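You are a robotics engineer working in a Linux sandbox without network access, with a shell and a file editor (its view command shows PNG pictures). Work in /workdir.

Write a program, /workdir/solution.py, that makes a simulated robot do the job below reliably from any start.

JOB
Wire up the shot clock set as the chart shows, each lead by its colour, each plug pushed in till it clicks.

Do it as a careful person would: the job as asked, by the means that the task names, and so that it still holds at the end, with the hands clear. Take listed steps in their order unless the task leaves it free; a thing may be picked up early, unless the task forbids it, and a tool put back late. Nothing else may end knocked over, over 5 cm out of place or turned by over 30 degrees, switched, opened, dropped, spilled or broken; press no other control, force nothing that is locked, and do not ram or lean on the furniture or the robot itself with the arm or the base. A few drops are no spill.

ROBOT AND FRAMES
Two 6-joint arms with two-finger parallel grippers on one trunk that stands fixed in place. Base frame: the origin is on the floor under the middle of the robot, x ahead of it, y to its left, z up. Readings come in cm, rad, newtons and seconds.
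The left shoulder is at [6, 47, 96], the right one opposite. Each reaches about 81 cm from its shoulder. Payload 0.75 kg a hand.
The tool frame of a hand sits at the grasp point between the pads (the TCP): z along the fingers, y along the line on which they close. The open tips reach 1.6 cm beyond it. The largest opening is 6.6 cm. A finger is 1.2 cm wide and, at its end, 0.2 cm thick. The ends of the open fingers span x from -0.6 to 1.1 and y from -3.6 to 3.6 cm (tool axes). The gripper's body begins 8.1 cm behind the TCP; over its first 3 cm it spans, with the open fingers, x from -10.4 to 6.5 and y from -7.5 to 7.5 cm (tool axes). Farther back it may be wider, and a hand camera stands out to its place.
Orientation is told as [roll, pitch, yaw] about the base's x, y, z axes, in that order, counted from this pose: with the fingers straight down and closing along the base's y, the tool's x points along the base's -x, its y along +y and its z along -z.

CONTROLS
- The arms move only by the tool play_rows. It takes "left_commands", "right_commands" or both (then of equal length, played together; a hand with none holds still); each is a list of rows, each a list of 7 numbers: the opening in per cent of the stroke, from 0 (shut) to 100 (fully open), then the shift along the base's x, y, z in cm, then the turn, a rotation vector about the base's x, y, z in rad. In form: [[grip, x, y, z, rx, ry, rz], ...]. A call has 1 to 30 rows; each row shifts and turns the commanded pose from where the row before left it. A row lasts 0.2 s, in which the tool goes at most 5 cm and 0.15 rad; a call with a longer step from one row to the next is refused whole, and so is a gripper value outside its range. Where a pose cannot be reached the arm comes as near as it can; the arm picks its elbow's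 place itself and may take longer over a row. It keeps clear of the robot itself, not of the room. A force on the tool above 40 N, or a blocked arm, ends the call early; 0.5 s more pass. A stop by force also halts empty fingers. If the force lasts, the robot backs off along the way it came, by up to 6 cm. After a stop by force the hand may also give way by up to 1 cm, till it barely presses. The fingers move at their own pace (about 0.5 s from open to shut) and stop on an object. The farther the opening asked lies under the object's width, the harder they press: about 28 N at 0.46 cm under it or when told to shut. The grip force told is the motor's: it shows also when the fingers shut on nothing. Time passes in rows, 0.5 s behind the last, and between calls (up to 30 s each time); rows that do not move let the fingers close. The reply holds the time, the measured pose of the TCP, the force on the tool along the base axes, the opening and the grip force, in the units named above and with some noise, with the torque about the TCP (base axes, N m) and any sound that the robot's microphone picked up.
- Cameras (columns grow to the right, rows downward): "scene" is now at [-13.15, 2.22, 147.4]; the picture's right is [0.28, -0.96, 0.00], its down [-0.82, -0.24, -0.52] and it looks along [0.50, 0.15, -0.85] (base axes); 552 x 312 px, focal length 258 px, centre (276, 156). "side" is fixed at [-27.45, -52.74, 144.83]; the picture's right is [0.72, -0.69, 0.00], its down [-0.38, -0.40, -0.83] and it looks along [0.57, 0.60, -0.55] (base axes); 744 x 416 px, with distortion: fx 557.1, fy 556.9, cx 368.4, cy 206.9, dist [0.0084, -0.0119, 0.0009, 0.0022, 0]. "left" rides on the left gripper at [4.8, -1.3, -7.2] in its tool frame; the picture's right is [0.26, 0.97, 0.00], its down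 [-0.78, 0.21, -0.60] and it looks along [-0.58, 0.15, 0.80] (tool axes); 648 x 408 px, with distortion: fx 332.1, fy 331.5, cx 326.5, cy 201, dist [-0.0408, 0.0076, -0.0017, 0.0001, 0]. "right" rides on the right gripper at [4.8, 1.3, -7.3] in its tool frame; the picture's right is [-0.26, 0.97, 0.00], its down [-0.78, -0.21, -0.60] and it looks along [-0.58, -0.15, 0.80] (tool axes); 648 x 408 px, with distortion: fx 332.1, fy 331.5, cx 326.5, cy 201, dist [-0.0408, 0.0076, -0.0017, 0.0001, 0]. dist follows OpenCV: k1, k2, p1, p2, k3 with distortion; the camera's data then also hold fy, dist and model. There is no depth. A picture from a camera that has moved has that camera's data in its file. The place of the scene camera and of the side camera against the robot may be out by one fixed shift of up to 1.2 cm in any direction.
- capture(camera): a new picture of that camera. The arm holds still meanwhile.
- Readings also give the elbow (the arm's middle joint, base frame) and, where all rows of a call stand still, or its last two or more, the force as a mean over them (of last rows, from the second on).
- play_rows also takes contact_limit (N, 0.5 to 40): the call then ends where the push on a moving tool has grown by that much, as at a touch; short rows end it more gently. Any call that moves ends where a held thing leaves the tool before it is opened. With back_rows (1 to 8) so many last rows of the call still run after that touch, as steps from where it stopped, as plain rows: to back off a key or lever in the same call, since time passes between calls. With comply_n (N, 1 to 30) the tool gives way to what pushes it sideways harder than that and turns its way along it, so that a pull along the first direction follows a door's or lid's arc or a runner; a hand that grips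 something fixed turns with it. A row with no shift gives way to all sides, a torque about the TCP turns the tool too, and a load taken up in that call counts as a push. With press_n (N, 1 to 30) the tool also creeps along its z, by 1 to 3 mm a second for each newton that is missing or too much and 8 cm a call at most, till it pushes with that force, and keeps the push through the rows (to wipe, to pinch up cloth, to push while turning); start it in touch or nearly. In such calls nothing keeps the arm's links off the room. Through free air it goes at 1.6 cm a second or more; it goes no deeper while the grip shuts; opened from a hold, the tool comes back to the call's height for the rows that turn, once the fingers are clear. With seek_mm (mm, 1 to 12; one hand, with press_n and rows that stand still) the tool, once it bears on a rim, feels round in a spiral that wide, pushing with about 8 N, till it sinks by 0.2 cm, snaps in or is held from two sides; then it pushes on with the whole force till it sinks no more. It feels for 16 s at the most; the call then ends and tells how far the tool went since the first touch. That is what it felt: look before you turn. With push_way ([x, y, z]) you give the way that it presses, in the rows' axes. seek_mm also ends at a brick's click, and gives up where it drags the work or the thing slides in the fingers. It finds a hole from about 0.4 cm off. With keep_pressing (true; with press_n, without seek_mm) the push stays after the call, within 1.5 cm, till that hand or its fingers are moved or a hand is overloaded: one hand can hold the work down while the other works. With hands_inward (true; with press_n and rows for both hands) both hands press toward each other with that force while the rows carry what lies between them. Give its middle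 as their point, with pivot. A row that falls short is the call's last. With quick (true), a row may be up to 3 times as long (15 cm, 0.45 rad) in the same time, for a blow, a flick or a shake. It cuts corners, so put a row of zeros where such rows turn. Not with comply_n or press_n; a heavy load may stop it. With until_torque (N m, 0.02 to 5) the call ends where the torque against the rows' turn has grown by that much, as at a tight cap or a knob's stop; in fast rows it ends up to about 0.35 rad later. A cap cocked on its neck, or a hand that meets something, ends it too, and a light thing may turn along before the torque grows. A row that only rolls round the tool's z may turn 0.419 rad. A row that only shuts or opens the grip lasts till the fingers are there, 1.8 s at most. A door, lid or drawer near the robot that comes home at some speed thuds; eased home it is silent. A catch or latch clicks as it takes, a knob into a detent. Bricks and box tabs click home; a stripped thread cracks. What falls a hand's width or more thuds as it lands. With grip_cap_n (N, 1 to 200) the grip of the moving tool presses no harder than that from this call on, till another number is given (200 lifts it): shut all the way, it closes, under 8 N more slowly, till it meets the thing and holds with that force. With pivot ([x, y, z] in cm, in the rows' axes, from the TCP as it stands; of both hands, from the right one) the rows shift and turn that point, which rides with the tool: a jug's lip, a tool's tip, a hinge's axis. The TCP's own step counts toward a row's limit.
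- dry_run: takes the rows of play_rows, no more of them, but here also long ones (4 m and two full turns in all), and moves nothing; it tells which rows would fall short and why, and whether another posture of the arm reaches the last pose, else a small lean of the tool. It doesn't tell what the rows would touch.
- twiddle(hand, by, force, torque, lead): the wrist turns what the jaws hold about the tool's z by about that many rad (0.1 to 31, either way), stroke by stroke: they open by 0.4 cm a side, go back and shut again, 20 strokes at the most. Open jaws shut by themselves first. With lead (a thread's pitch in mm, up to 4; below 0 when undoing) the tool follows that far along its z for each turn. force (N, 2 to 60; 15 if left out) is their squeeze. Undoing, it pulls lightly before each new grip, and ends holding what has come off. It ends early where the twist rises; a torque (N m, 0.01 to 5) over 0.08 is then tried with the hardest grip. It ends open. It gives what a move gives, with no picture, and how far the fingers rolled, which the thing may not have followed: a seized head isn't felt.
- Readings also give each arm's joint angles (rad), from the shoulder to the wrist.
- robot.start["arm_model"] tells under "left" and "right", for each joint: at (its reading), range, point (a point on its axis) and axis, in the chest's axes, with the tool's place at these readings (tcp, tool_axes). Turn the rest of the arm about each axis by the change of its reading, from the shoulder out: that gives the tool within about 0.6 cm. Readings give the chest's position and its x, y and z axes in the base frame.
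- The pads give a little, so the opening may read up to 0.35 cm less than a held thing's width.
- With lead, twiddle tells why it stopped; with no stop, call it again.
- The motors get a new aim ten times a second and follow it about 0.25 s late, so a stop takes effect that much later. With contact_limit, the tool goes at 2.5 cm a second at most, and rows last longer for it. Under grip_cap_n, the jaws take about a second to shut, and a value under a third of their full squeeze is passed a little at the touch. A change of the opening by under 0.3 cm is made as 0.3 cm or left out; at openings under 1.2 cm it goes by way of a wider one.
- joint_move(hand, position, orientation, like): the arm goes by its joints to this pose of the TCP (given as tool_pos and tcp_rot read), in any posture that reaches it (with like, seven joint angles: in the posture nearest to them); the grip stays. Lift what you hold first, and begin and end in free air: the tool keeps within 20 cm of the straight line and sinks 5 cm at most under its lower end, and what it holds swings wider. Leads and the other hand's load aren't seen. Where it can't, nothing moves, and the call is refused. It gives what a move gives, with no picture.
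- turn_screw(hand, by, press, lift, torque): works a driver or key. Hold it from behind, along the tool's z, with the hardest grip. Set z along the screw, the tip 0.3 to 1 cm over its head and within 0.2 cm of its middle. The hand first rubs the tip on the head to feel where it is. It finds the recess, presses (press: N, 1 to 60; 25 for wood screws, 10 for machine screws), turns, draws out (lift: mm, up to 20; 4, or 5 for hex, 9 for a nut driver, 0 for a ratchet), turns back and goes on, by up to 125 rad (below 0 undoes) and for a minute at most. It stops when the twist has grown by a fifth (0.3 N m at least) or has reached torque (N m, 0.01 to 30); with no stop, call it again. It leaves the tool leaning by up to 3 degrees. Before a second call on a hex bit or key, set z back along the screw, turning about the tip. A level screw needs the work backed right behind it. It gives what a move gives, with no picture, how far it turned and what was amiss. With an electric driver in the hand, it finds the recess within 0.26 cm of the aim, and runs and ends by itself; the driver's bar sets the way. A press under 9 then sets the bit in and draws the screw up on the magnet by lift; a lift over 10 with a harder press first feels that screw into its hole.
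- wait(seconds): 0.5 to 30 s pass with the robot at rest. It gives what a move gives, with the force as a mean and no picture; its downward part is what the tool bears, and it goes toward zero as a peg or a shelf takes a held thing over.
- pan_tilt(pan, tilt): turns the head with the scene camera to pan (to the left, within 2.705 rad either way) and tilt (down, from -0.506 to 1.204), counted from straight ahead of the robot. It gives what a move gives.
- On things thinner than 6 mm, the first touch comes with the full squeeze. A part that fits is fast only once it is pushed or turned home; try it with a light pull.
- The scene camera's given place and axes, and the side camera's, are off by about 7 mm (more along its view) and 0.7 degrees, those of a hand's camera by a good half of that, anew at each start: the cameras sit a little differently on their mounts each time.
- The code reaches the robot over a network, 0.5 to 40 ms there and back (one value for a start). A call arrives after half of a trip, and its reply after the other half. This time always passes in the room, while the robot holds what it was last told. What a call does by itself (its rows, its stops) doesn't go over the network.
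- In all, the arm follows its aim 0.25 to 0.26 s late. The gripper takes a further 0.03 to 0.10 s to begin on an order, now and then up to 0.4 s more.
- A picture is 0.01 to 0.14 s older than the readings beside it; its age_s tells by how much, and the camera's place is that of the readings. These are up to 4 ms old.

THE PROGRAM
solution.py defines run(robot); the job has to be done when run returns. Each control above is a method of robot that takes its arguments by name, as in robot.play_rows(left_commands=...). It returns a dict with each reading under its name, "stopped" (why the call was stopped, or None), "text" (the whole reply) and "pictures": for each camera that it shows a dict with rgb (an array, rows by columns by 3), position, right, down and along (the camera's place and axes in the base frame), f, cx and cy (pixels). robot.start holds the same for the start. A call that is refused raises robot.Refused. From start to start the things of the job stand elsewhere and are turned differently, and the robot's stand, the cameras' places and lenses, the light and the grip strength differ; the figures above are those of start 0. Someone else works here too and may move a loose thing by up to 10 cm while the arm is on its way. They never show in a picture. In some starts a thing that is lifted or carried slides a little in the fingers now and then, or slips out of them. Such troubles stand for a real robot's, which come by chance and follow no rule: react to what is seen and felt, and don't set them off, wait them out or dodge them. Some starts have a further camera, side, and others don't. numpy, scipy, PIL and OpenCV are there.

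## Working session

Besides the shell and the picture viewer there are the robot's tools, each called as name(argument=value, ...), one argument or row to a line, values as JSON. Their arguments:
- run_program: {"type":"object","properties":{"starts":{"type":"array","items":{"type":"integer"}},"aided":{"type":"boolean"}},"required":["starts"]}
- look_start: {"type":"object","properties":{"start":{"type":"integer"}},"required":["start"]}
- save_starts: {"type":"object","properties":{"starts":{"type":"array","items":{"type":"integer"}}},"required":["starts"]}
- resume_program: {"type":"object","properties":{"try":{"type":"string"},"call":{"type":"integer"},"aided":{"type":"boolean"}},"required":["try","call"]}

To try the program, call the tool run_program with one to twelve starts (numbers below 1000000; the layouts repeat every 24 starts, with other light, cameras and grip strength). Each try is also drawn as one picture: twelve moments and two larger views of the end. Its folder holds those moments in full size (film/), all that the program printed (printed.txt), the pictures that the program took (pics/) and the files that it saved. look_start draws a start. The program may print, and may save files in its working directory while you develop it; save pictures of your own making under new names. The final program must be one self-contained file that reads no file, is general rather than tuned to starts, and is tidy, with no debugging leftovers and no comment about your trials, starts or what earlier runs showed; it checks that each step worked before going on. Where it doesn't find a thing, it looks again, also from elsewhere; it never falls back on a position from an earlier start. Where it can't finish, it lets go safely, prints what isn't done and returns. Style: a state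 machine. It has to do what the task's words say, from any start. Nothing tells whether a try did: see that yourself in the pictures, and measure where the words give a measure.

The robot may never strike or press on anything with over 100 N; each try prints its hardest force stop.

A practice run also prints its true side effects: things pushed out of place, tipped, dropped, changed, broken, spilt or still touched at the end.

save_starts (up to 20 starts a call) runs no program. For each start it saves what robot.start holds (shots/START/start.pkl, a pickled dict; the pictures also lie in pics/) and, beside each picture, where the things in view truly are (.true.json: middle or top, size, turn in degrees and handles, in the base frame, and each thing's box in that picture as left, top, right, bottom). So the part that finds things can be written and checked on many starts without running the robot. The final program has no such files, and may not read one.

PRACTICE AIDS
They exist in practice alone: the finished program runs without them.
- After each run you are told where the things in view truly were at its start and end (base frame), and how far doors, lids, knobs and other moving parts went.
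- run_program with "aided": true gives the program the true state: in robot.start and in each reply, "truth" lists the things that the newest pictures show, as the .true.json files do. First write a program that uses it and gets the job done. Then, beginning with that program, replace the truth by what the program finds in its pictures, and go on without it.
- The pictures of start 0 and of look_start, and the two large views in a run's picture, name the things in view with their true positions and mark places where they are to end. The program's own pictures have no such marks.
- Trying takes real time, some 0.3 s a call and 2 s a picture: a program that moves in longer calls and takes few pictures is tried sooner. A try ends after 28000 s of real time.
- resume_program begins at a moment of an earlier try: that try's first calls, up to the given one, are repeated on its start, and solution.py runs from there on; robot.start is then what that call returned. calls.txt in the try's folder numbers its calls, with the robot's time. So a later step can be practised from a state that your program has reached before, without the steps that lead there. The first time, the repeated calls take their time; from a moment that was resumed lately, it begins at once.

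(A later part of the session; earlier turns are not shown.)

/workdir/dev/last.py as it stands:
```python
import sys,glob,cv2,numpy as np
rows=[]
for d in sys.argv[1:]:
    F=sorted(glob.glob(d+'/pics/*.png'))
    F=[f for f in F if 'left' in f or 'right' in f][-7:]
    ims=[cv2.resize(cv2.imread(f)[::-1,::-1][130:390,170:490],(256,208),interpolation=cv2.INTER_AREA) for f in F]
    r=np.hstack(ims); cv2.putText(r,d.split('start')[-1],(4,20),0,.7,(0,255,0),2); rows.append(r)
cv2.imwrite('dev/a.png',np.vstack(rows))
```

View /workdir/dev/a1.png

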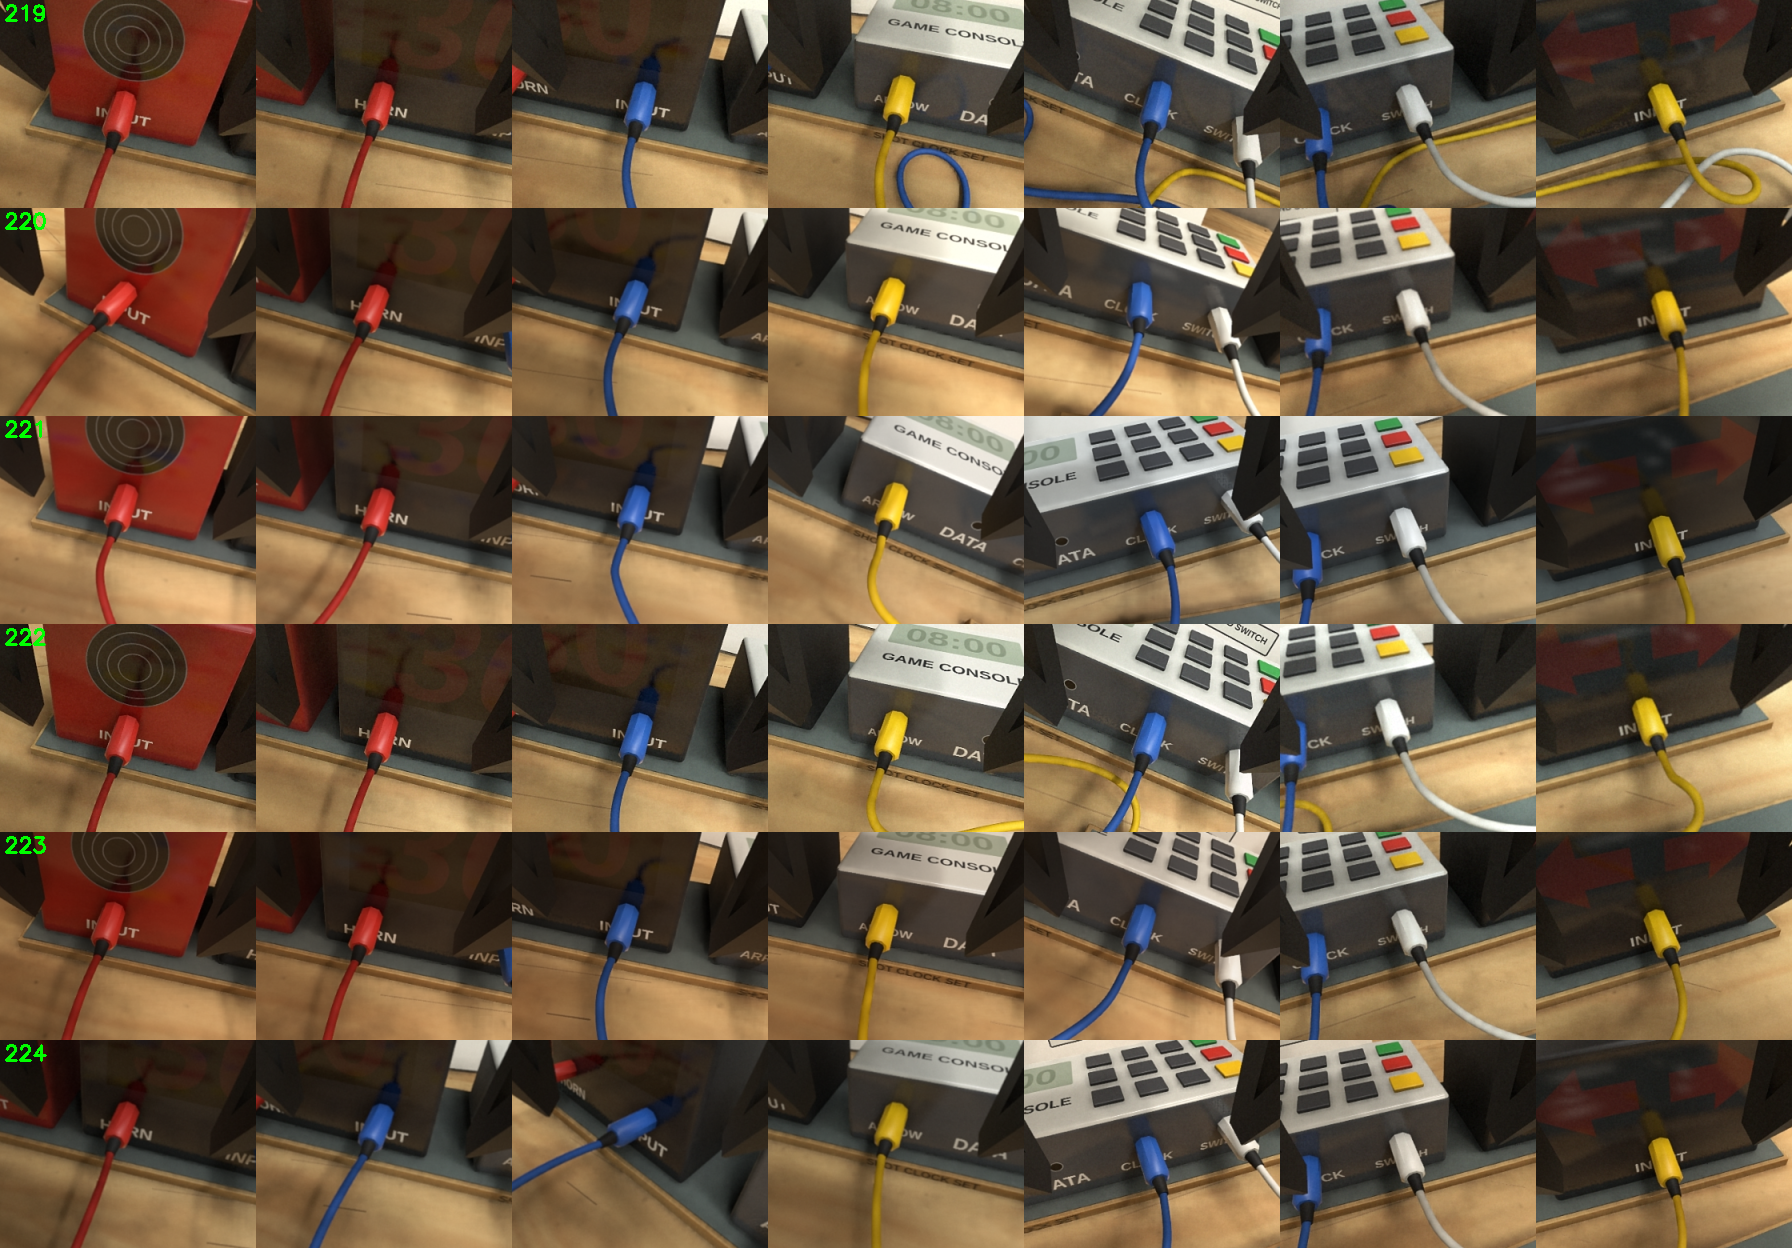

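View /workdir/dev/a2.png

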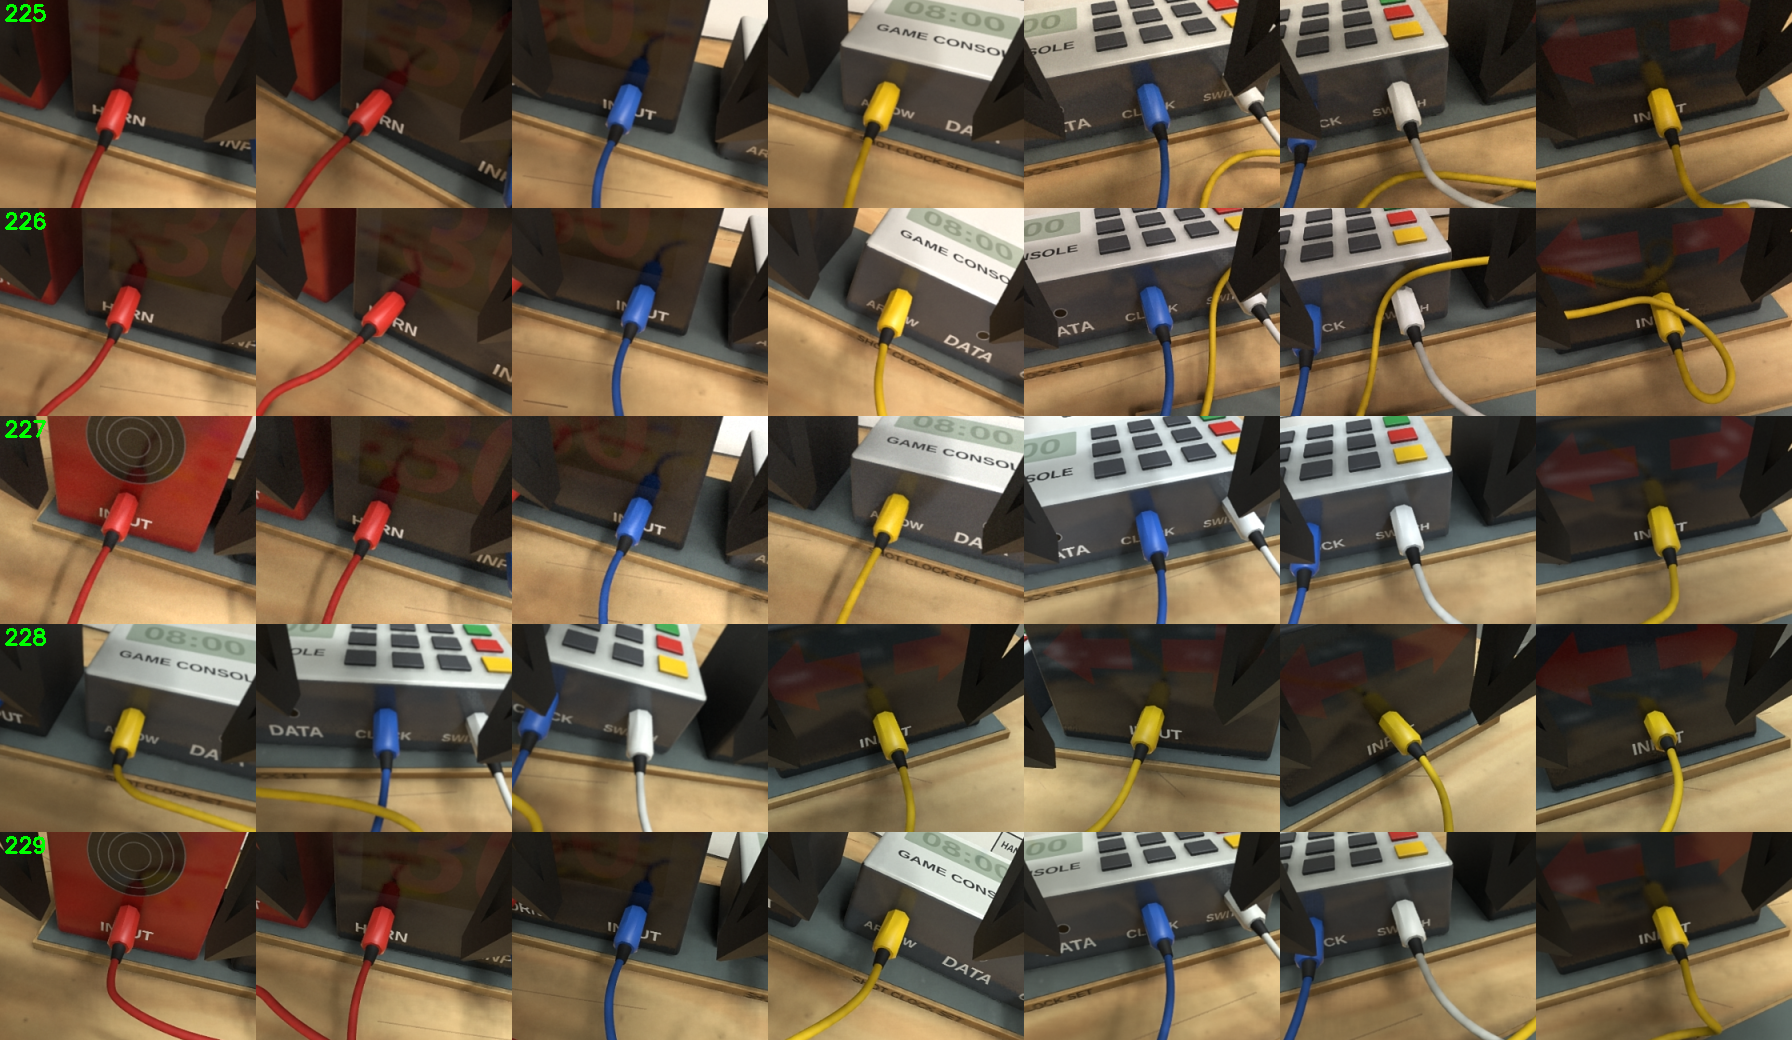

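run_program(
  starts=[230,231,232,233,234,235,236,237,238,239,240,241],
)

```text
start 230: the program ran to its end; ended at 918 s after 530 calls; force stops 0; side effects: none; picture: runs/039_start230/film.png
truly, at the start (base frame, cm): blue lead middle [28.2, 11.4, 73.4]; blue plug middle [24.7, 27.8, 73.7], turned 21.0 degrees; blue plug middle [28.6, 28.5, 73.7], turned 27.0 degrees; red lead middle [33.9, 16.8, 73.5]; red plug middle [32.9, 33.5, 73.7], turned 153.0 degrees; red plug middle [36.9, 33.7, 73.7], turned -178.0 degrees; yellow lead middle [41.7, 19.4, 73.5]; yellow plug middle [40.7, 36.1, 73.7], turned 43.0 degrees; yellow plug middle [44.7, 36.2, 73.7], turned 164.0 degrees; white lead middle [32.8, -26.9, 74.3]; white plug middle [35.8, -11.9, 74.8], turned 2.0 degrees; hand switch middle [28.8, -12.2, 75.3], turned -88.0 degrees; game console middle [53.5, -6.0, 77.3], turned -89.0 degrees; shot clock set board middle [53.5, 0.5, 73.5], turned -89.0 degrees; shot clock middle [53.0, 17.5, 80.8], turned -89.0 degrees; game horn middle [52.8, 33.5, 79.8], turned -89.0 degrees
truly, at the end (base frame, cm): blue lead middle [35.8, 2.2, 75.2]; blue plug middle [49.3, -9.0, 77.6], turned -82.0 degrees; blue plug middle [49.5, 13.1, 77.6], turned 89.0 degrees; red lead middle [32.5, 26.7, 75.3]; red plug middle [48.8, 33.5, 77.6], turned 89.0 degrees; red plug middle [49.1, 22.1, 77.6], turned 91.0 degrees; yellow lead middle [43.6, -17.5, 74.8]; yellow plug middle [49.3, -29.5, 77.6], turned -90.0 degrees; yellow plug middle [49.2, 3.0, 77.6], turned -87.0 degrees; white lead middle [37.1, -25.3, 75.3]; white plug middle [49.3, -15.0, 77.6], turned -89.0 degrees; game horn middle [53.8, 33.6, 79.8], turned -89.0 degrees; hand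 switch board middle [32.7, -24.0, 73.5], turned -88.0 degrees; possession arrow middle [54.4, -29.4, 79.8], turned -90.0 degrees
All plugs are home.

start 231: the program ran to its end; ended at 884 s after 492 calls; force stops 0; side effects: none; picture: runs/039_start231/film.png
truly, at the start (base frame, cm): blue lead middle [27.3, 15.4, 73.4]; blue plug middle [24.8, 32.0, 73.7], turned 17.0 degrees; blue plug middle [28.8, 32.5, 73.7], turned 24.0 degrees; red lead middle [33.3, 16.5, 73.5]; red plug middle [32.8, 33.2, 73.7], turned -66.0 degrees; red plug middle [36.8, 33.2, 73.7], turned 14.0 degrees; yellow lead middle [43.7, 18.1, 73.4]; yellow plug middle [43.3, 34.8, 73.7], turned 10.0 degrees; yellow plug middle [47.3, 34.8, 73.7], turned 8.0 degrees; white lead middle [38.0, -32.9, 74.3]; white plug middle [41.3, -18.0, 74.8], turned 1.0 degrees; hand switch middle [34.3, -18.1, 75.3], turned -89.0 degrees; game console middle [57.3, -7.4, 77.3], turned -91.0 degrees; game horn middle [58.0, 32.1, 79.8], turned -91.0 degrees; shot clock set board middle [57.5, -0.9, 73.5], turned -91.0 degrees; shot clock middle [57.6, 16.1, 80.8], turned -91.0 degrees
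truly, at the end (base frame, cm): blue lead middle [39.3, 1.3, 75.5]; blue plug middle [52.9, -10.3, 77.6], turned -37.0 degrees; blue plug middle [53.3, 11.8, 77.6], turned 80.0 degrees; red lead middle [37.2, 26.4, 75.3]; red plug middle [53.8, 32.2, 77.6], turned 87.0 degrees; yellow lead middle [45.8, -14.0, 76.2]; yellow plug middle [53.1, 1.7, 77.6], turned -92.0 degrees; yellow plug middle [52.2, -30.8, 77.6], turned 88.0 degrees; white lead middle [40.3, -28.3, 75.0]; white plug middle [52.7, -16.3, 77.6], turned -91.0 degrees; hand switch board middle [37.9, -30.0, 73.5], turned -89.0 degrees; possession arrow middle [57.2, -30.9, 79.8], turned -91.0 degrees; game horn middle [58.8, 32.1, 79.8], turned -91.0 degrees; hand switch middle [34.3, -18.0, 75.3], turned -91.0 degrees
All plugs are home.

start 232: the program ran to its end; ended at 870 s after 493 calls; force stops 0; side effects: none; picture: runs/039_start232/film.png
truly, at the start (base frame, cm): blue lead middle [25.2, 19.4, 73.4]; blue plug middle [24.5, 36.1, 73.7], turned 11.0 degrees; blue plug middle [28.5, 36.2, 73.7], turned 15.0 degrees; red lead middle [33.8, 15.8, 73.4]; red plug middle [33.1, 32.5, 73.7], turned 11.0 degrees; red plug middle [37.1, 32.6, 73.7], turned 15.0 degrees; yellow lead middle [45.6, 16.8, 73.4]; yellow plug middle [42.6, 33.3, 73.7], turned 19.0 degrees; yellow plug middle [46.6, 33.9, 73.7], turned 18.0 degrees; white lead middle [36.1, -26.3, 74.3]; white plug middle [42.8, -12.7, 74.8], turned -13.0 degrees; hand switch middle [36.0, -11.1, 75.3], turned -103.0 degrees; game console middle [56.7, -7.2, 77.3], turned -92.0 degrees; shot clock set board middle [57.0, -0.7, 73.5], turned -92.0 degrees; shot clock middle [57.1, 16.3, 80.8], turned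 -92.0 degrees; hand switch board middle [36.7, -23.6, 73.5], turned -103.0 degrees
truly, at the end (base frame, cm): blue lead middle [39.0, 1.4, 75.4]; blue plug middle [52.4, -10.1, 77.6], turned 39.0 degrees; blue plug middle [52.9, 11.9, 77.6], turned 81.0 degrees; red lead middle [37.0, 26.9, 75.3]; red plug middle [54.0, 32.3, 77.6], turned 87.0 degrees; red plug middle [53.2, 20.9, 77.6], turned 87.0 degrees; yellow lead middle [47.1, -18.2, 77.1]; yellow plug middle [51.6, -30.6, 77.6], turned -91.0 degrees; yellow plug middle [52.7, 1.9, 77.6], turned -91.0 degrees; white lead middle [37.2, -24.3, 75.0]; white plug middle [52.2, -16.1, 77.6], turned -91.0 degrees; hand switch board middle [36.7, -23.6, 73.5], turned -103.0 degrees; possession arrow middle [56.7, -30.7, 79.8], turned -92.0 degrees; game horn middle [59.0, 32.2, 79.8], turned -91.0 degrees
All plugs are home.

start 233: the program ran to its end; ended at 995 s after 568 calls; force stops 0; side effects: none; picture: runs/039_start233/film.png
truly, at the start (base frame, cm): blue lead middle [23.6, 16.6, 73.3]; blue plug middle [25.1, 33.2, 73.7], turned -4.0 degrees; blue plug middle [29.1, 32.8, 73.7], turned 5.0 degrees; red lead middle [33.8, 15.6, 73.4]; red plug middle [33.3, 32.3, 73.7], turned 10.0 degrees; red plug middle [37.4, 32.3, 73.7], turned 15.0 degrees; yellow lead middle [40.8, 15.0, 73.5]; yellow plug middle [41.4, 31.7, 73.7], turned 43.0 degrees; yellow plug middle [45.3, 31.4, 73.7], turned 14.0 degrees; white lead middle [39.1, -27.5, 74.3]; white plug middle [42.9, -12.8, 74.8], turned -1.0 degrees; hand switch middle [35.9, -12.6, 75.3], turned -91.0 degrees; game horn middle [54.5, 35.6, 79.8], turned -90.0 degrees; shot clock middle [54.6, 19.6, 80.8], turned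 -90.0 degrees; game console middle [55.0, -3.9, 77.3], turned -90.0 degrees; shot clock set board middle [55.0, 2.6, 73.5], turned -90.0 degrees
truly, at the end (base frame, cm): blue lead middle [37.2, 4.3, 75.4]; blue plug middle [51.0, -6.6, 77.6], turned 81.0 degrees; blue plug middle [50.9, 15.0, 77.6], turned 88.0 degrees; red lead middle [41.5, 38.9, 75.3]; red plug middle [50.7, 35.6, 77.6], turned 88.0 degrees; red plug middle [50.7, 24.0, 77.6], turned 90.0 degrees; yellow lead middle [40.2, -10.4, 75.3]; yellow plug middle [50.7, -27.4, 77.6], turned -90.0 degrees; yellow plug middle [51.4, 5.4, 77.6], turned 88.0 degrees; white lead middle [39.2, -23.8, 75.0]; white plug middle [50.7, -12.6, 77.6], turned -92.0 degrees; game horn middle [55.7, 35.6, 79.8], turned -90.0 degrees; hand switch board middle [39.1, -24.7, 73.5], turned -91.0 degrees; possession arrow middle [55.8, -27.4, 79.8], turned -90.0 degrees; shot clock middle [55.8, 19.6, 80.8], turned -89.0 degrees
grasp, console ARROW: the left arm did not finish its move: stopped in row 5 (left hand): the held thing left the tool; the commanded pose is now the measured one
All plugs are home.

start 234: the program ran to its end; ended at 896 s after 513 calls; force stops 0; side effects: none; picture: runs/039_start234/film.png
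truly, at the start (base frame, cm): blue lead middle [25.3, 14.0, 73.4]; blue plug middle [25.7, 30.8, 73.7], turned 8.0 degrees; blue plug middle [29.7, 30.6, 73.7], turned 12.0 degrees; red lead middle [33.8, 15.6, 73.4]; red plug middle [33.3, 32.3, 73.7], turned 16.0 degrees; red plug middle [37.3, 32.3, 73.7], turned 17.0 degrees; yellow lead middle [40.2, 15.7, 73.5]; yellow plug middle [40.8, 32.5, 73.7], turned -10.0 degrees; yellow plug middle [44.7, 32.2, 73.7], turned 5.0 degrees; white lead middle [32.2, -27.8, 74.3]; white plug middle [37.1, -13.3, 74.8], turned -6.0 degrees; game horn middle [54.4, 36.0, 79.8], turned -91.0 degrees; hand switch middle [30.2, -12.6, 75.3], turned -96.0 degrees; game console middle [53.9, -3.5, 77.3], turned -91.0 degrees; shot clock middle [54.1, 20.0, 80.8], turned -91.0 degrees; shot clock set board middle [54.1, 3.0, 73.5], turned -91.0 degrees
truly, at the end (base frame, cm): blue lead middle [35.9, 5.0, 75.6]; blue plug middle [49.5, -6.6, 77.6], turned 83.0 degrees; blue plug middle [49.9, 15.5, 77.6], turned 87.0 degrees; red lead middle [33.8, 30.1, 75.2]; red plug middle [50.5, 36.0, 77.6], turned 87.0 degrees; red plug middle [50.1, 24.5, 77.6], turned 87.0 degrees; yellow lead middle [34.6, -10.6, 75.6]; yellow plug middle [49.0, -27.0, 77.6], turned -92.0 degrees; yellow plug middle [49.7, 5.4, 77.6], turned 99.0 degrees; white lead middle [35.5, -23.6, 75.0]; white plug middle [49.4, -12.6, 77.6], turned -91.0 degrees; game horn middle [55.5, 35.9, 79.8], turned -91.0 degrees; hand switch board middle [32.5, -25.1, 73.5], turned -96.0 degrees; possession arrow middle [54.0, -27.1, 79.8], turned -91.0 degrees; shot clock middle [55.0, 19.9, 80.8], turned -91.0 degrees
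dock, clock HORN: the tip missed the hole
All plugs are home.

start 235: the program ran to its end; ended at 893 s after 516 calls; force stops 0; side effects: none; picture: runs/039_start235/film.png
truly, at the start (base frame, cm): blue lead middle [19.5, 17.6, 68.4]; blue plug middle [24.4, 31.3, 73.7], turned -32.0 degrees; blue plug middle [28.2, 29.8, 73.7], turned -27.0 degrees; red lead middle [33.8, 15.6, 73.4]; red plug middle [33.3, 32.3, 73.7], turned 10.0 degrees; red plug middle [37.3, 32.3, 73.7], turned 14.0 degrees; yellow lead middle [44.0, 16.7, 73.4]; yellow plug middle [42.7, 33.4, 73.7], turned 13.0 degrees; yellow plug middle [46.7, 33.6, 73.7], turned 11.0 degrees; white lead middle [37.4, -30.7, 74.3]; white plug middle [38.8, -15.5, 74.8], turned 8.0 degrees; game horn middle [57.1, 34.0, 79.8], turned -92.0 degrees; hand switch middle [31.9, -16.5, 75.3], turned -82.0 degrees; game console middle [56.3, -5.5, 77.3], turned -92.0 degrees; shot clock middle [56.7, 18.0, 80.8], turned -92.0 degrees; shot clock set board middle [56.5, 1.0, 73.5], turned -92.0 degrees
truly, at the end (base frame, cm): blue lead middle [41.0, -0.7, 75.4]; blue plug middle [51.9, -8.3, 77.6], turned -92.0 degrees; blue plug middle [52.4, 13.6, 77.6], turned -91.0 degrees; red lead middle [36.5, 28.6, 75.2]; red plug middle [53.3, 34.1, 77.6], turned 86.0 degrees; yellow lead middle [46.0, -16.0, 75.0]; yellow plug middle [52.2, 3.7, 77.6], turned -89.0 degrees; white lead middle [40.8, -26.3, 75.2]; white plug middle [51.7, -14.3, 77.6], turned -91.0 degrees; hand switch board middle [37.0, -27.9, 73.5], turned -82.0 degrees; game horn middle [58.3, 34.0, 79.8], turned -91.0 degrees; possession arrow middle [56.2, -29.0, 79.8], turned -92.0 degrees; hand switch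 middle [31.8, -16.5, 75.3], turned -83.0 degrees
dock, arrow INPUT: the tip missed the hole
dock, arrow INPUT: the tip missed the hole
All plugs are home.

start 236: the program ran to its end; ended at 881 s after 495 calls; force stops 0; side effects: none; picture: runs/039_start236/film.png
truly, at the start (base frame, cm): blue lead middle [40.7, 25.3, 73.4]; blue plug middle [36.7, 41.6, 73.8], turned 10.0 degrees; blue plug middle [40.4, 42.3, 73.8], turned 10.0 degrees; red lead middle [34.2, 15.5, 73.4]; red plug middle [33.3, 32.3, 73.7], turned 3.0 degrees; red plug middle [37.2, 32.3, 73.8], turned 0.0 degrees; yellow lead middle [45.4, 16.5, 73.5]; yellow plug middle [41.2, 32.9, 73.8], turned 10.0 degrees; yellow plug middle [45.1, 33.6, 73.8], turned 10.0 degrees; white lead middle [33.6, -25.1, 74.3]; white plug middle [38.8, -10.8, 74.8], turned -7.0 degrees; hand switch middle [31.8, -10.0, 75.3], turned -97.0 degrees; game horn middle [57.9, 35.3, 79.8], turned -92.0 degrees; hand switch board middle [33.9, -22.3, 73.5], turned -97.0 degrees; game console middle [56.5, -4.2, 77.3], turned -92.0 degrees; shot clock middle [57.2, 19.3, 80.8], turned -92.0 degrees
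truly, at the end (base frame, cm): blue lead middle [41.5, 2.6, 74.7]; blue plug middle [52.1, -6.9, 77.6], turned -92.0 degrees; blue plug middle [53.2, 15.1, 77.6], turned 70.0 degrees; red lead middle [37.3, 29.7, 75.2]; red plug middle [53.8, 35.5, 77.6], turned 86.0 degrees; red plug middle [53.8, 24.1, 77.6], turned 85.0 degrees; yellow lead middle [45.5, -12.2, 75.6]; yellow plug middle [52.5, 5.1, 77.6], turned 88.0 degrees; yellow plug middle [51.2, -27.4, 77.7], turned -93.0 degrees; white lead middle [38.4, -22.7, 74.7]; white plug middle [51.8, -12.9, 77.6], turned -92.0 degrees; game horn middle [58.8, 35.3, 79.8], turned -92.0 degrees; hand switch board middle [33.9, -22.3, 73.5], turned -97.0 degrees; possession arrow middle [56.2, -27.6, 79.8], turned -93.0 degrees
All plugs are home.

start 237: the program ran to its end; ended at 957 s after 535 calls; force stops 0; side effects: none; picture: runs/039_start237/film.png
truly, at the start (base frame, cm): blue lead middle [23.7, 16.0, 73.4]; blue plug middle [25.1, 32.6, 73.7], turned -2.0 degrees; blue plug middle [29.1, 32.2, 73.7], turned 6.0 degrees; red lead middle [33.8, 10.6, 73.4]; red plug middle [33.3, 27.3, 73.7], turned 10.0 degrees; red plug middle [37.3, 27.3, 73.7], turned 16.0 degrees; yellow lead middle [40.8, 12.4, 73.5]; yellow plug middle [40.8, 29.2, 73.7], turned 23.0 degrees; yellow plug middle [44.8, 29.1, 73.7], turned 11.0 degrees; white lead middle [33.7, -34.1, 74.3]; white plug middle [36.3, -19.1, 74.8], turned 3.0 degrees; hand switch middle [29.4, -19.5, 75.3], turned -87.0 degrees; game horn middle [53.3, 28.8, 79.8], turned -90.0 degrees; game console middle [53.5, -10.7, 77.3], turned -90.0 degrees; shot clock set board middle [53.5, -4.2, 73.5], turned -90.0 degrees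; shot clock middle [53.3, 12.8, 80.8], turned -90.0 degrees
truly, at the end (base frame, cm): blue lead middle [36.3, -2.2, 75.2]; blue plug middle [50.2, -13.8, 77.6], turned -89.0 degrees; blue plug middle [49.9, 8.4, 77.6], turned -71.0 degrees; red lead middle [33.4, 22.5, 75.2]; red plug middle [49.5, 28.7, 77.6], turned 89.0 degrees; red plug middle [50.3, 17.4, 77.6], turned 86.0 degrees; yellow lead middle [40.9, -18.7, 76.5]; yellow plug middle [49.3, -34.3, 77.6], turned -90.0 degrees; yellow plug middle [50.7, -1.8, 77.6], turned 88.0 degrees; white lead middle [38.0, -30.4, 75.0]; white plug middle [49.9, -19.8, 77.6], turned -93.0 degrees; hand switch board middle [37.2, -31.1, 73.5], turned -98.0 degrees; possession arrow middle [54.4, -34.3, 79.8], turned -90.0 degrees; game horn middle [54.6, 28.7, 79.8], turned -90.0 degrees; hand switch middle [37.3, -19.3, 75.3], turned -123.0 degrees
All plugs are home.

start 238: the program ran to its end; ended at 878 s after 502 calls; force stops 0; side effects: none; picture: runs/039_start238/film.png
truly, at the start (base frame, cm): blue lead middle [26.0, 18.0, 73.4]; blue plug middle [24.6, 34.7, 73.7], turned 7.0 degrees; blue plug middle [28.6, 34.9, 73.7], turned 16.0 degrees; red lead middle [33.6, 22.5, 73.7]; red plug middle [32.0, 39.3, 73.7], turned 174.0 degrees; red plug middle [36.0, 39.4, 73.7], turned 177.0 degrees; yellow lead middle [36.4, 26.7, 73.4]; yellow plug middle [42.3, 42.4, 73.7], turned 156.0 degrees; yellow plug middle [45.9, 40.8, 73.7], turned 154.0 degrees; white lead middle [36.2, -19.4, 74.3]; white plug middle [43.1, -5.8, 74.8], turned -14.0 degrees; hand switch middle [36.3, -4.1, 75.3], turned -104.0 degrees; hand switch board middle [36.9, -16.6, 73.5], turned -104.0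 degrees; game console middle [56.7, -0.9, 77.3], turned -89.0 degrees; shot clock set board middle [56.7, 5.6, 73.5], turned -89.0 degrees; shot clock middle [56.2, 22.6, 80.8], turned -89.0 degrees
truly, at the end (base frame, cm): blue lead middle [38.6, 6.6, 75.4]; blue plug middle [52.3, -4.1, 77.6], turned -89.0 degrees; blue plug middle [52.0, 18.0, 77.6], turned 88.0 degrees; red lead middle [35.4, 31.6, 75.4]; red plug middle [51.8, 38.5, 77.6], turned 88.0 degrees; red plug middle [51.9, 27.0, 77.6], turned 89.0 degrees; yellow lead middle [37.5, -8.6, 75.4]; yellow plug middle [52.0, 7.9, 77.6], turned -83.0 degrees; white lead middle [37.3, -18.1, 75.0]; white plug middle [52.4, -10.1, 77.6], turned -88.0 degrees; game horn middle [56.8, 38.6, 79.8], turned -89.0 degrees; possession arrow middle [57.5, -24.4, 79.8], turned -89.0 degrees; shot clock middle [57.0, 22.6, 80.8], turned -90.0 degrees; hand switch board middle [36.9, -17.0, 73.5], turned -103.0 degrees
dock, clock INPUT: the tip missed the hole
All plugs are home.

start 239: the program ran to its end; ended at 964 s after 554 calls; force stops 0; side effects: none; picture: runs/039_start239/film.png
truly, at the start (base frame, cm): blue lead middle [31.3, 10.7, 73.4]; blue plug middle [25.7, 26.6, 73.7], turned 30.0 degrees; blue plug middle [29.6, 27.6, 73.7], turned -15.0 degrees; red lead middle [34.3, 15.5, 73.4]; red plug middle [33.3, 32.3, 73.7], turned 177.0 degrees; red plug middle [37.3, 32.3, 73.7], turned 159.0 degrees; yellow lead middle [44.2, 17.6, 73.4]; yellow plug middle [43.1, 34.3, 73.7], turned 13.0 degrees; yellow plug middle [47.1, 34.5, 73.7], turned 12.0 degrees; white lead middle [38.1, -27.3, 74.3]; white plug middle [43.1, -12.9, 74.8], turned -6.0 degrees; hand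 switch middle [36.1, -12.2, 75.3], turned -96.0 degrees; game console middle [56.5, -6.2, 77.3], turned -92.0 degrees; shot clock set board middle [56.8, 0.3, 73.5], turned -92.0 degrees; hand switch board middle [38.4, -24.5, 73.5], turned -96.0 degrees; shot clock middle [57.1, 17.3, 80.8], turned -92.0 degrees
truly, at the end (base frame, cm): blue lead middle [39.8, 3.4, 75.3]; blue plug middle [52.2, -8.9, 77.6], turned 53.0 degrees; blue plug middle [53.6, 13.3, 77.6], turned 86.0 degrees; red lead middle [37.3, 27.8, 75.2]; red plug middle [54.1, 33.6, 77.6], turned 87.0 degrees; red plug middle [53.7, 22.3, 77.6], turned 88.0 degrees; yellow lead middle [45.6, -12.5, 75.4]; yellow plug middle [51.4, -29.4, 77.6], turned -92.0 degrees; yellow plug middle [52.6, 3.1, 77.6], turned -91.0 degrees; white lead middle [39.8, -25.3, 74.8]; white plug middle [51.9, -14.9, 77.6], turned -92.0 degrees; hand switch board middle [38.4, -24.5, 73.5], turned -96.0 degrees; possession arrow middle [56.4, -29.6, 79.8], turned -92.0 degrees; game horn middle [59.1, 33.4, 79.8], turned -92.0 degrees
All plugs are home.

start 240: the program ran to its end; ended at 851 s after 482 calls; force stops 1, the hardest at 40 N; side effects: none; picture: runs/039_start240/film.png
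truly, at the start (base frame, cm): blue lead middle [30.7, 30.5, 73.5]; blue plug middle [30.4, 47.3, 73.7], turned 26.0 degrees; blue plug middle [34.4, 47.1, 73.7], turned -22.0 degrees; red lead middle [23.5, 20.9, 73.4]; red plug middle [23.5, 37.7, 73.7], turned 7.0 degrees; red plug middle [27.5, 37.5, 73.7], turned -2.0 degrees; yellow lead middle [34.4, 20.3, 73.6]; yellow plug middle [39.9, 34.1, 73.8], turned -51.0 degrees; yellow plug middle [38.0, 37.6, 73.7], turned 74.0 degrees; white lead middle [30.7, -20.2, 74.3]; white plug middle [35.1, -5.6, 74.8], turned -3.0 degrees; hand switch middle [28.1, -5.2, 75.3], turned -93.0 degrees; game horn middle [47.8, 37.1, 79.8], turned -87.0 degrees; game console middle [49.9, -2.3, 77.3], turned -87.0 degrees; shot clock middle [48.6, 21.2, 80.8], turned -87.0 degrees; hand switch board middle [30.9, -17.4, 73.5], turned -93.0 degrees
truly, at the end (base frame, cm): blue lead middle [31.2, 5.4, 75.2]; blue plug middle [45.6, -5.5, 77.6], turned -87.0 degrees; blue plug middle [44.5, 16.4, 77.6], turned 91.0 degrees; red lead middle [27.3, 30.0, 75.2]; red plug middle [43.6, 37.0, 77.6], turned 90.0 degrees; red plug middle [44.0, 25.4, 77.6], turned 91.0 degrees; yellow lead middle [31.4, -8.9, 76.1]; yellow plug middle [46.5, -26.0, 77.6], turned -86.0 degrees; yellow plug middle [45.1, 6.5, 77.6], turned 99.0 degrees; white lead middle [31.3, -19.7, 75.0]; white plug middle [45.9, -11.5, 77.6], turned -87.0 degrees; game horn middle [48.6, 37.2, 79.8], turned -87.0 degrees; possession arrow middle [51.5, -25.8, 79.8], turned -87.0 degrees; shot clock middle [49.3, 21.2, 80.8], turned -87.0 degrees; hand switch board middle [30.9, -17.4, 73.5], turned -93.0 degrees
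grasp, arrow INPUT: the left arm did not finish its move: stopped in row 1 (left hand): the force on the tool passed its limit at 40 N (the readings are from after the stop); the commanded pose is now the measured one
All plugs are home.

start 241: the program ran to its end; ended at 902 s after 496 calls; force stops 0; side effects: none; picture: runs/039_start241/film.png
truly, at the start (base frame, cm): blue lead middle [34.8, 27.3, 73.4]; blue plug middle [39.4, 43.6, 73.7], turned -48.0 degrees; blue plug middle [43.1, 42.1, 73.7], turned -115.0 degrees; red lead middle [36.9, 17.4, 73.5]; red plug middle [31.1, 33.0, 73.7], turned -167.0 degrees; red plug middle [34.8, 34.4, 74.2], turned 129.0 degrees; yellow lead middle [41.0, 16.2, 73.5]; yellow plug middle [40.5, 33.0, 73.7], turned 83.0 degrees; yellow plug middle [44.5, 32.8, 73.7], turned 101.0 degrees; white lead middle [36.9, -24.3, 74.3]; white plug middle [38.3, -9.1, 74.8], turned 8.0 degrees; hand switch middle [31.4, -10.1, 75.3], turned -82.0 degrees; game console middle [55.8, -7.1, 77.3], turned -92.0 degrees; shot clock middle [56.5, 16.4, 80.8], turned -92.0 degrees; shot clock set board middle [56.1, -0.6, 73.5], turned -92.0 degrees; hand switch board middle [36.5, -21.5, 73.5], turned -82.0 degrees
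truly, at the end (base frame, cm): blue lead middle [43.1, 2.8, 75.5]; blue plug middle [51.5, -9.9, 77.6], turned 87.0 degrees; blue plug middle [53.3, 12.0, 77.7], turned 94.0 degrees; red lead middle [46.0, 15.9, 77.0]; red plug middle [53.6, 32.5, 77.6], turned 88.0 degrees; red plug middle [53.3, 21.0, 77.6], turned 90.0 degrees; yellow lead middle [46.6, -15.1, 76.7]; yellow plug middle [51.9, 2.1, 77.6], turned 91.0 degrees; yellow plug middle [50.6, -30.4, 77.6], turned -92.0 degrees; white lead middle [37.5, -24.2, 75.0]; white plug middle [51.3, -15.9, 77.6], turned -92.0 degrees; possession arrow middle [55.6, -30.6, 79.8], turned -92.0 degrees; game horn middle [58.6, 32.3, 79.8], turned -92.0 degrees; hand switch board middle [36.5, -21.5, 73.5], turned -82.0 degrees
All plugs are home.
```

```bash
cd /workdir && cmp solution.py old/final_v3.py && echo same && python3 dev/last.py runs/039_start2{30,31,32,33,34,35} && cp dev/a.png dev/a1.png && python3 dev/last.py runs/039_start2{36,37,38,39,40,41} && cp dev/a.png dev/a2.png; ls runs/039_start237 runs/039_start237/film; ls runs/039_start237/pics/*.png | xargs -n1 basename | tr '\n' ' '
```

```text
same
runs/039_start237:
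calls.txt
film
film.png
pics
printed.txt
solution.py

runs/039_start237/film:
00_0s.png
01_40s.png
02_82s.png
03_108s.png
04_156s.png
05_225s.png
06_314s.png
07_440s.png
08_611s.png
09_715s.png
10_839s.png
11_957s.png
000_left.png 000_right.png 000_scene.png 000_side.png 005_scene.png 007_left.png 010_left.png 012_left.png 015_left.png 017_left.png 021_right.png 024_right.png 026_right.png 029_right.png 031_right.png 034_right.png 037_right.png 041_right.png 044_right.png 053_right.png 057_right.png 065_right.png 069_right.png 088_right.png 104_right.png 109_left.png 112_left.png 114_left.png 117_left.png 125_left.png 128_left.png 138_left.png 140_left.png 144_right.png 146_right.png 148_right.png 152_right.png 159_right.png 162_right.png 169_right.png 172_right.png 189_right.png 201_right.png 205_right.png 207_right.png 209_right.png 212_left.png 215_left.png 217_left.png 220_left.png 227_left.png 230_left.png 237_left.png 240_left.png 258_left.png 267_left.png 276_left.png 279_left.png 285_right.png 291_right.png 301_right.png 305_left.png 307_left.png 310_left.png 313_left.png 320_left.png 322_left.png 329_left.png 333_left.png 349_left.png 360_left.png 364_left.png 366_left.png 368_left.png 371_left.png 378_left.png 380_left.png 390_left.png 393_right.png 395_right.png 398_right.png 406_right.png 408_right.png 415_right.png 418_right.png 433_right.png 445_right.png 450_left.png 452_left.png 454_left.png 457_left.png 464_left.png 466_left.png 474_left.png 477_left.png 492_left.png 501_left.png 510_left.png 513_left.png 516_left.png 518_left.png 521_left.png 528_left.png 530_left.png 537_left.png 540_left.png 558_left.png 568_left.png 571_left.png 573_left.png 575_left.png 578_left.png 580_left.png 583_right.png 585_right.png 587_right.png 
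```

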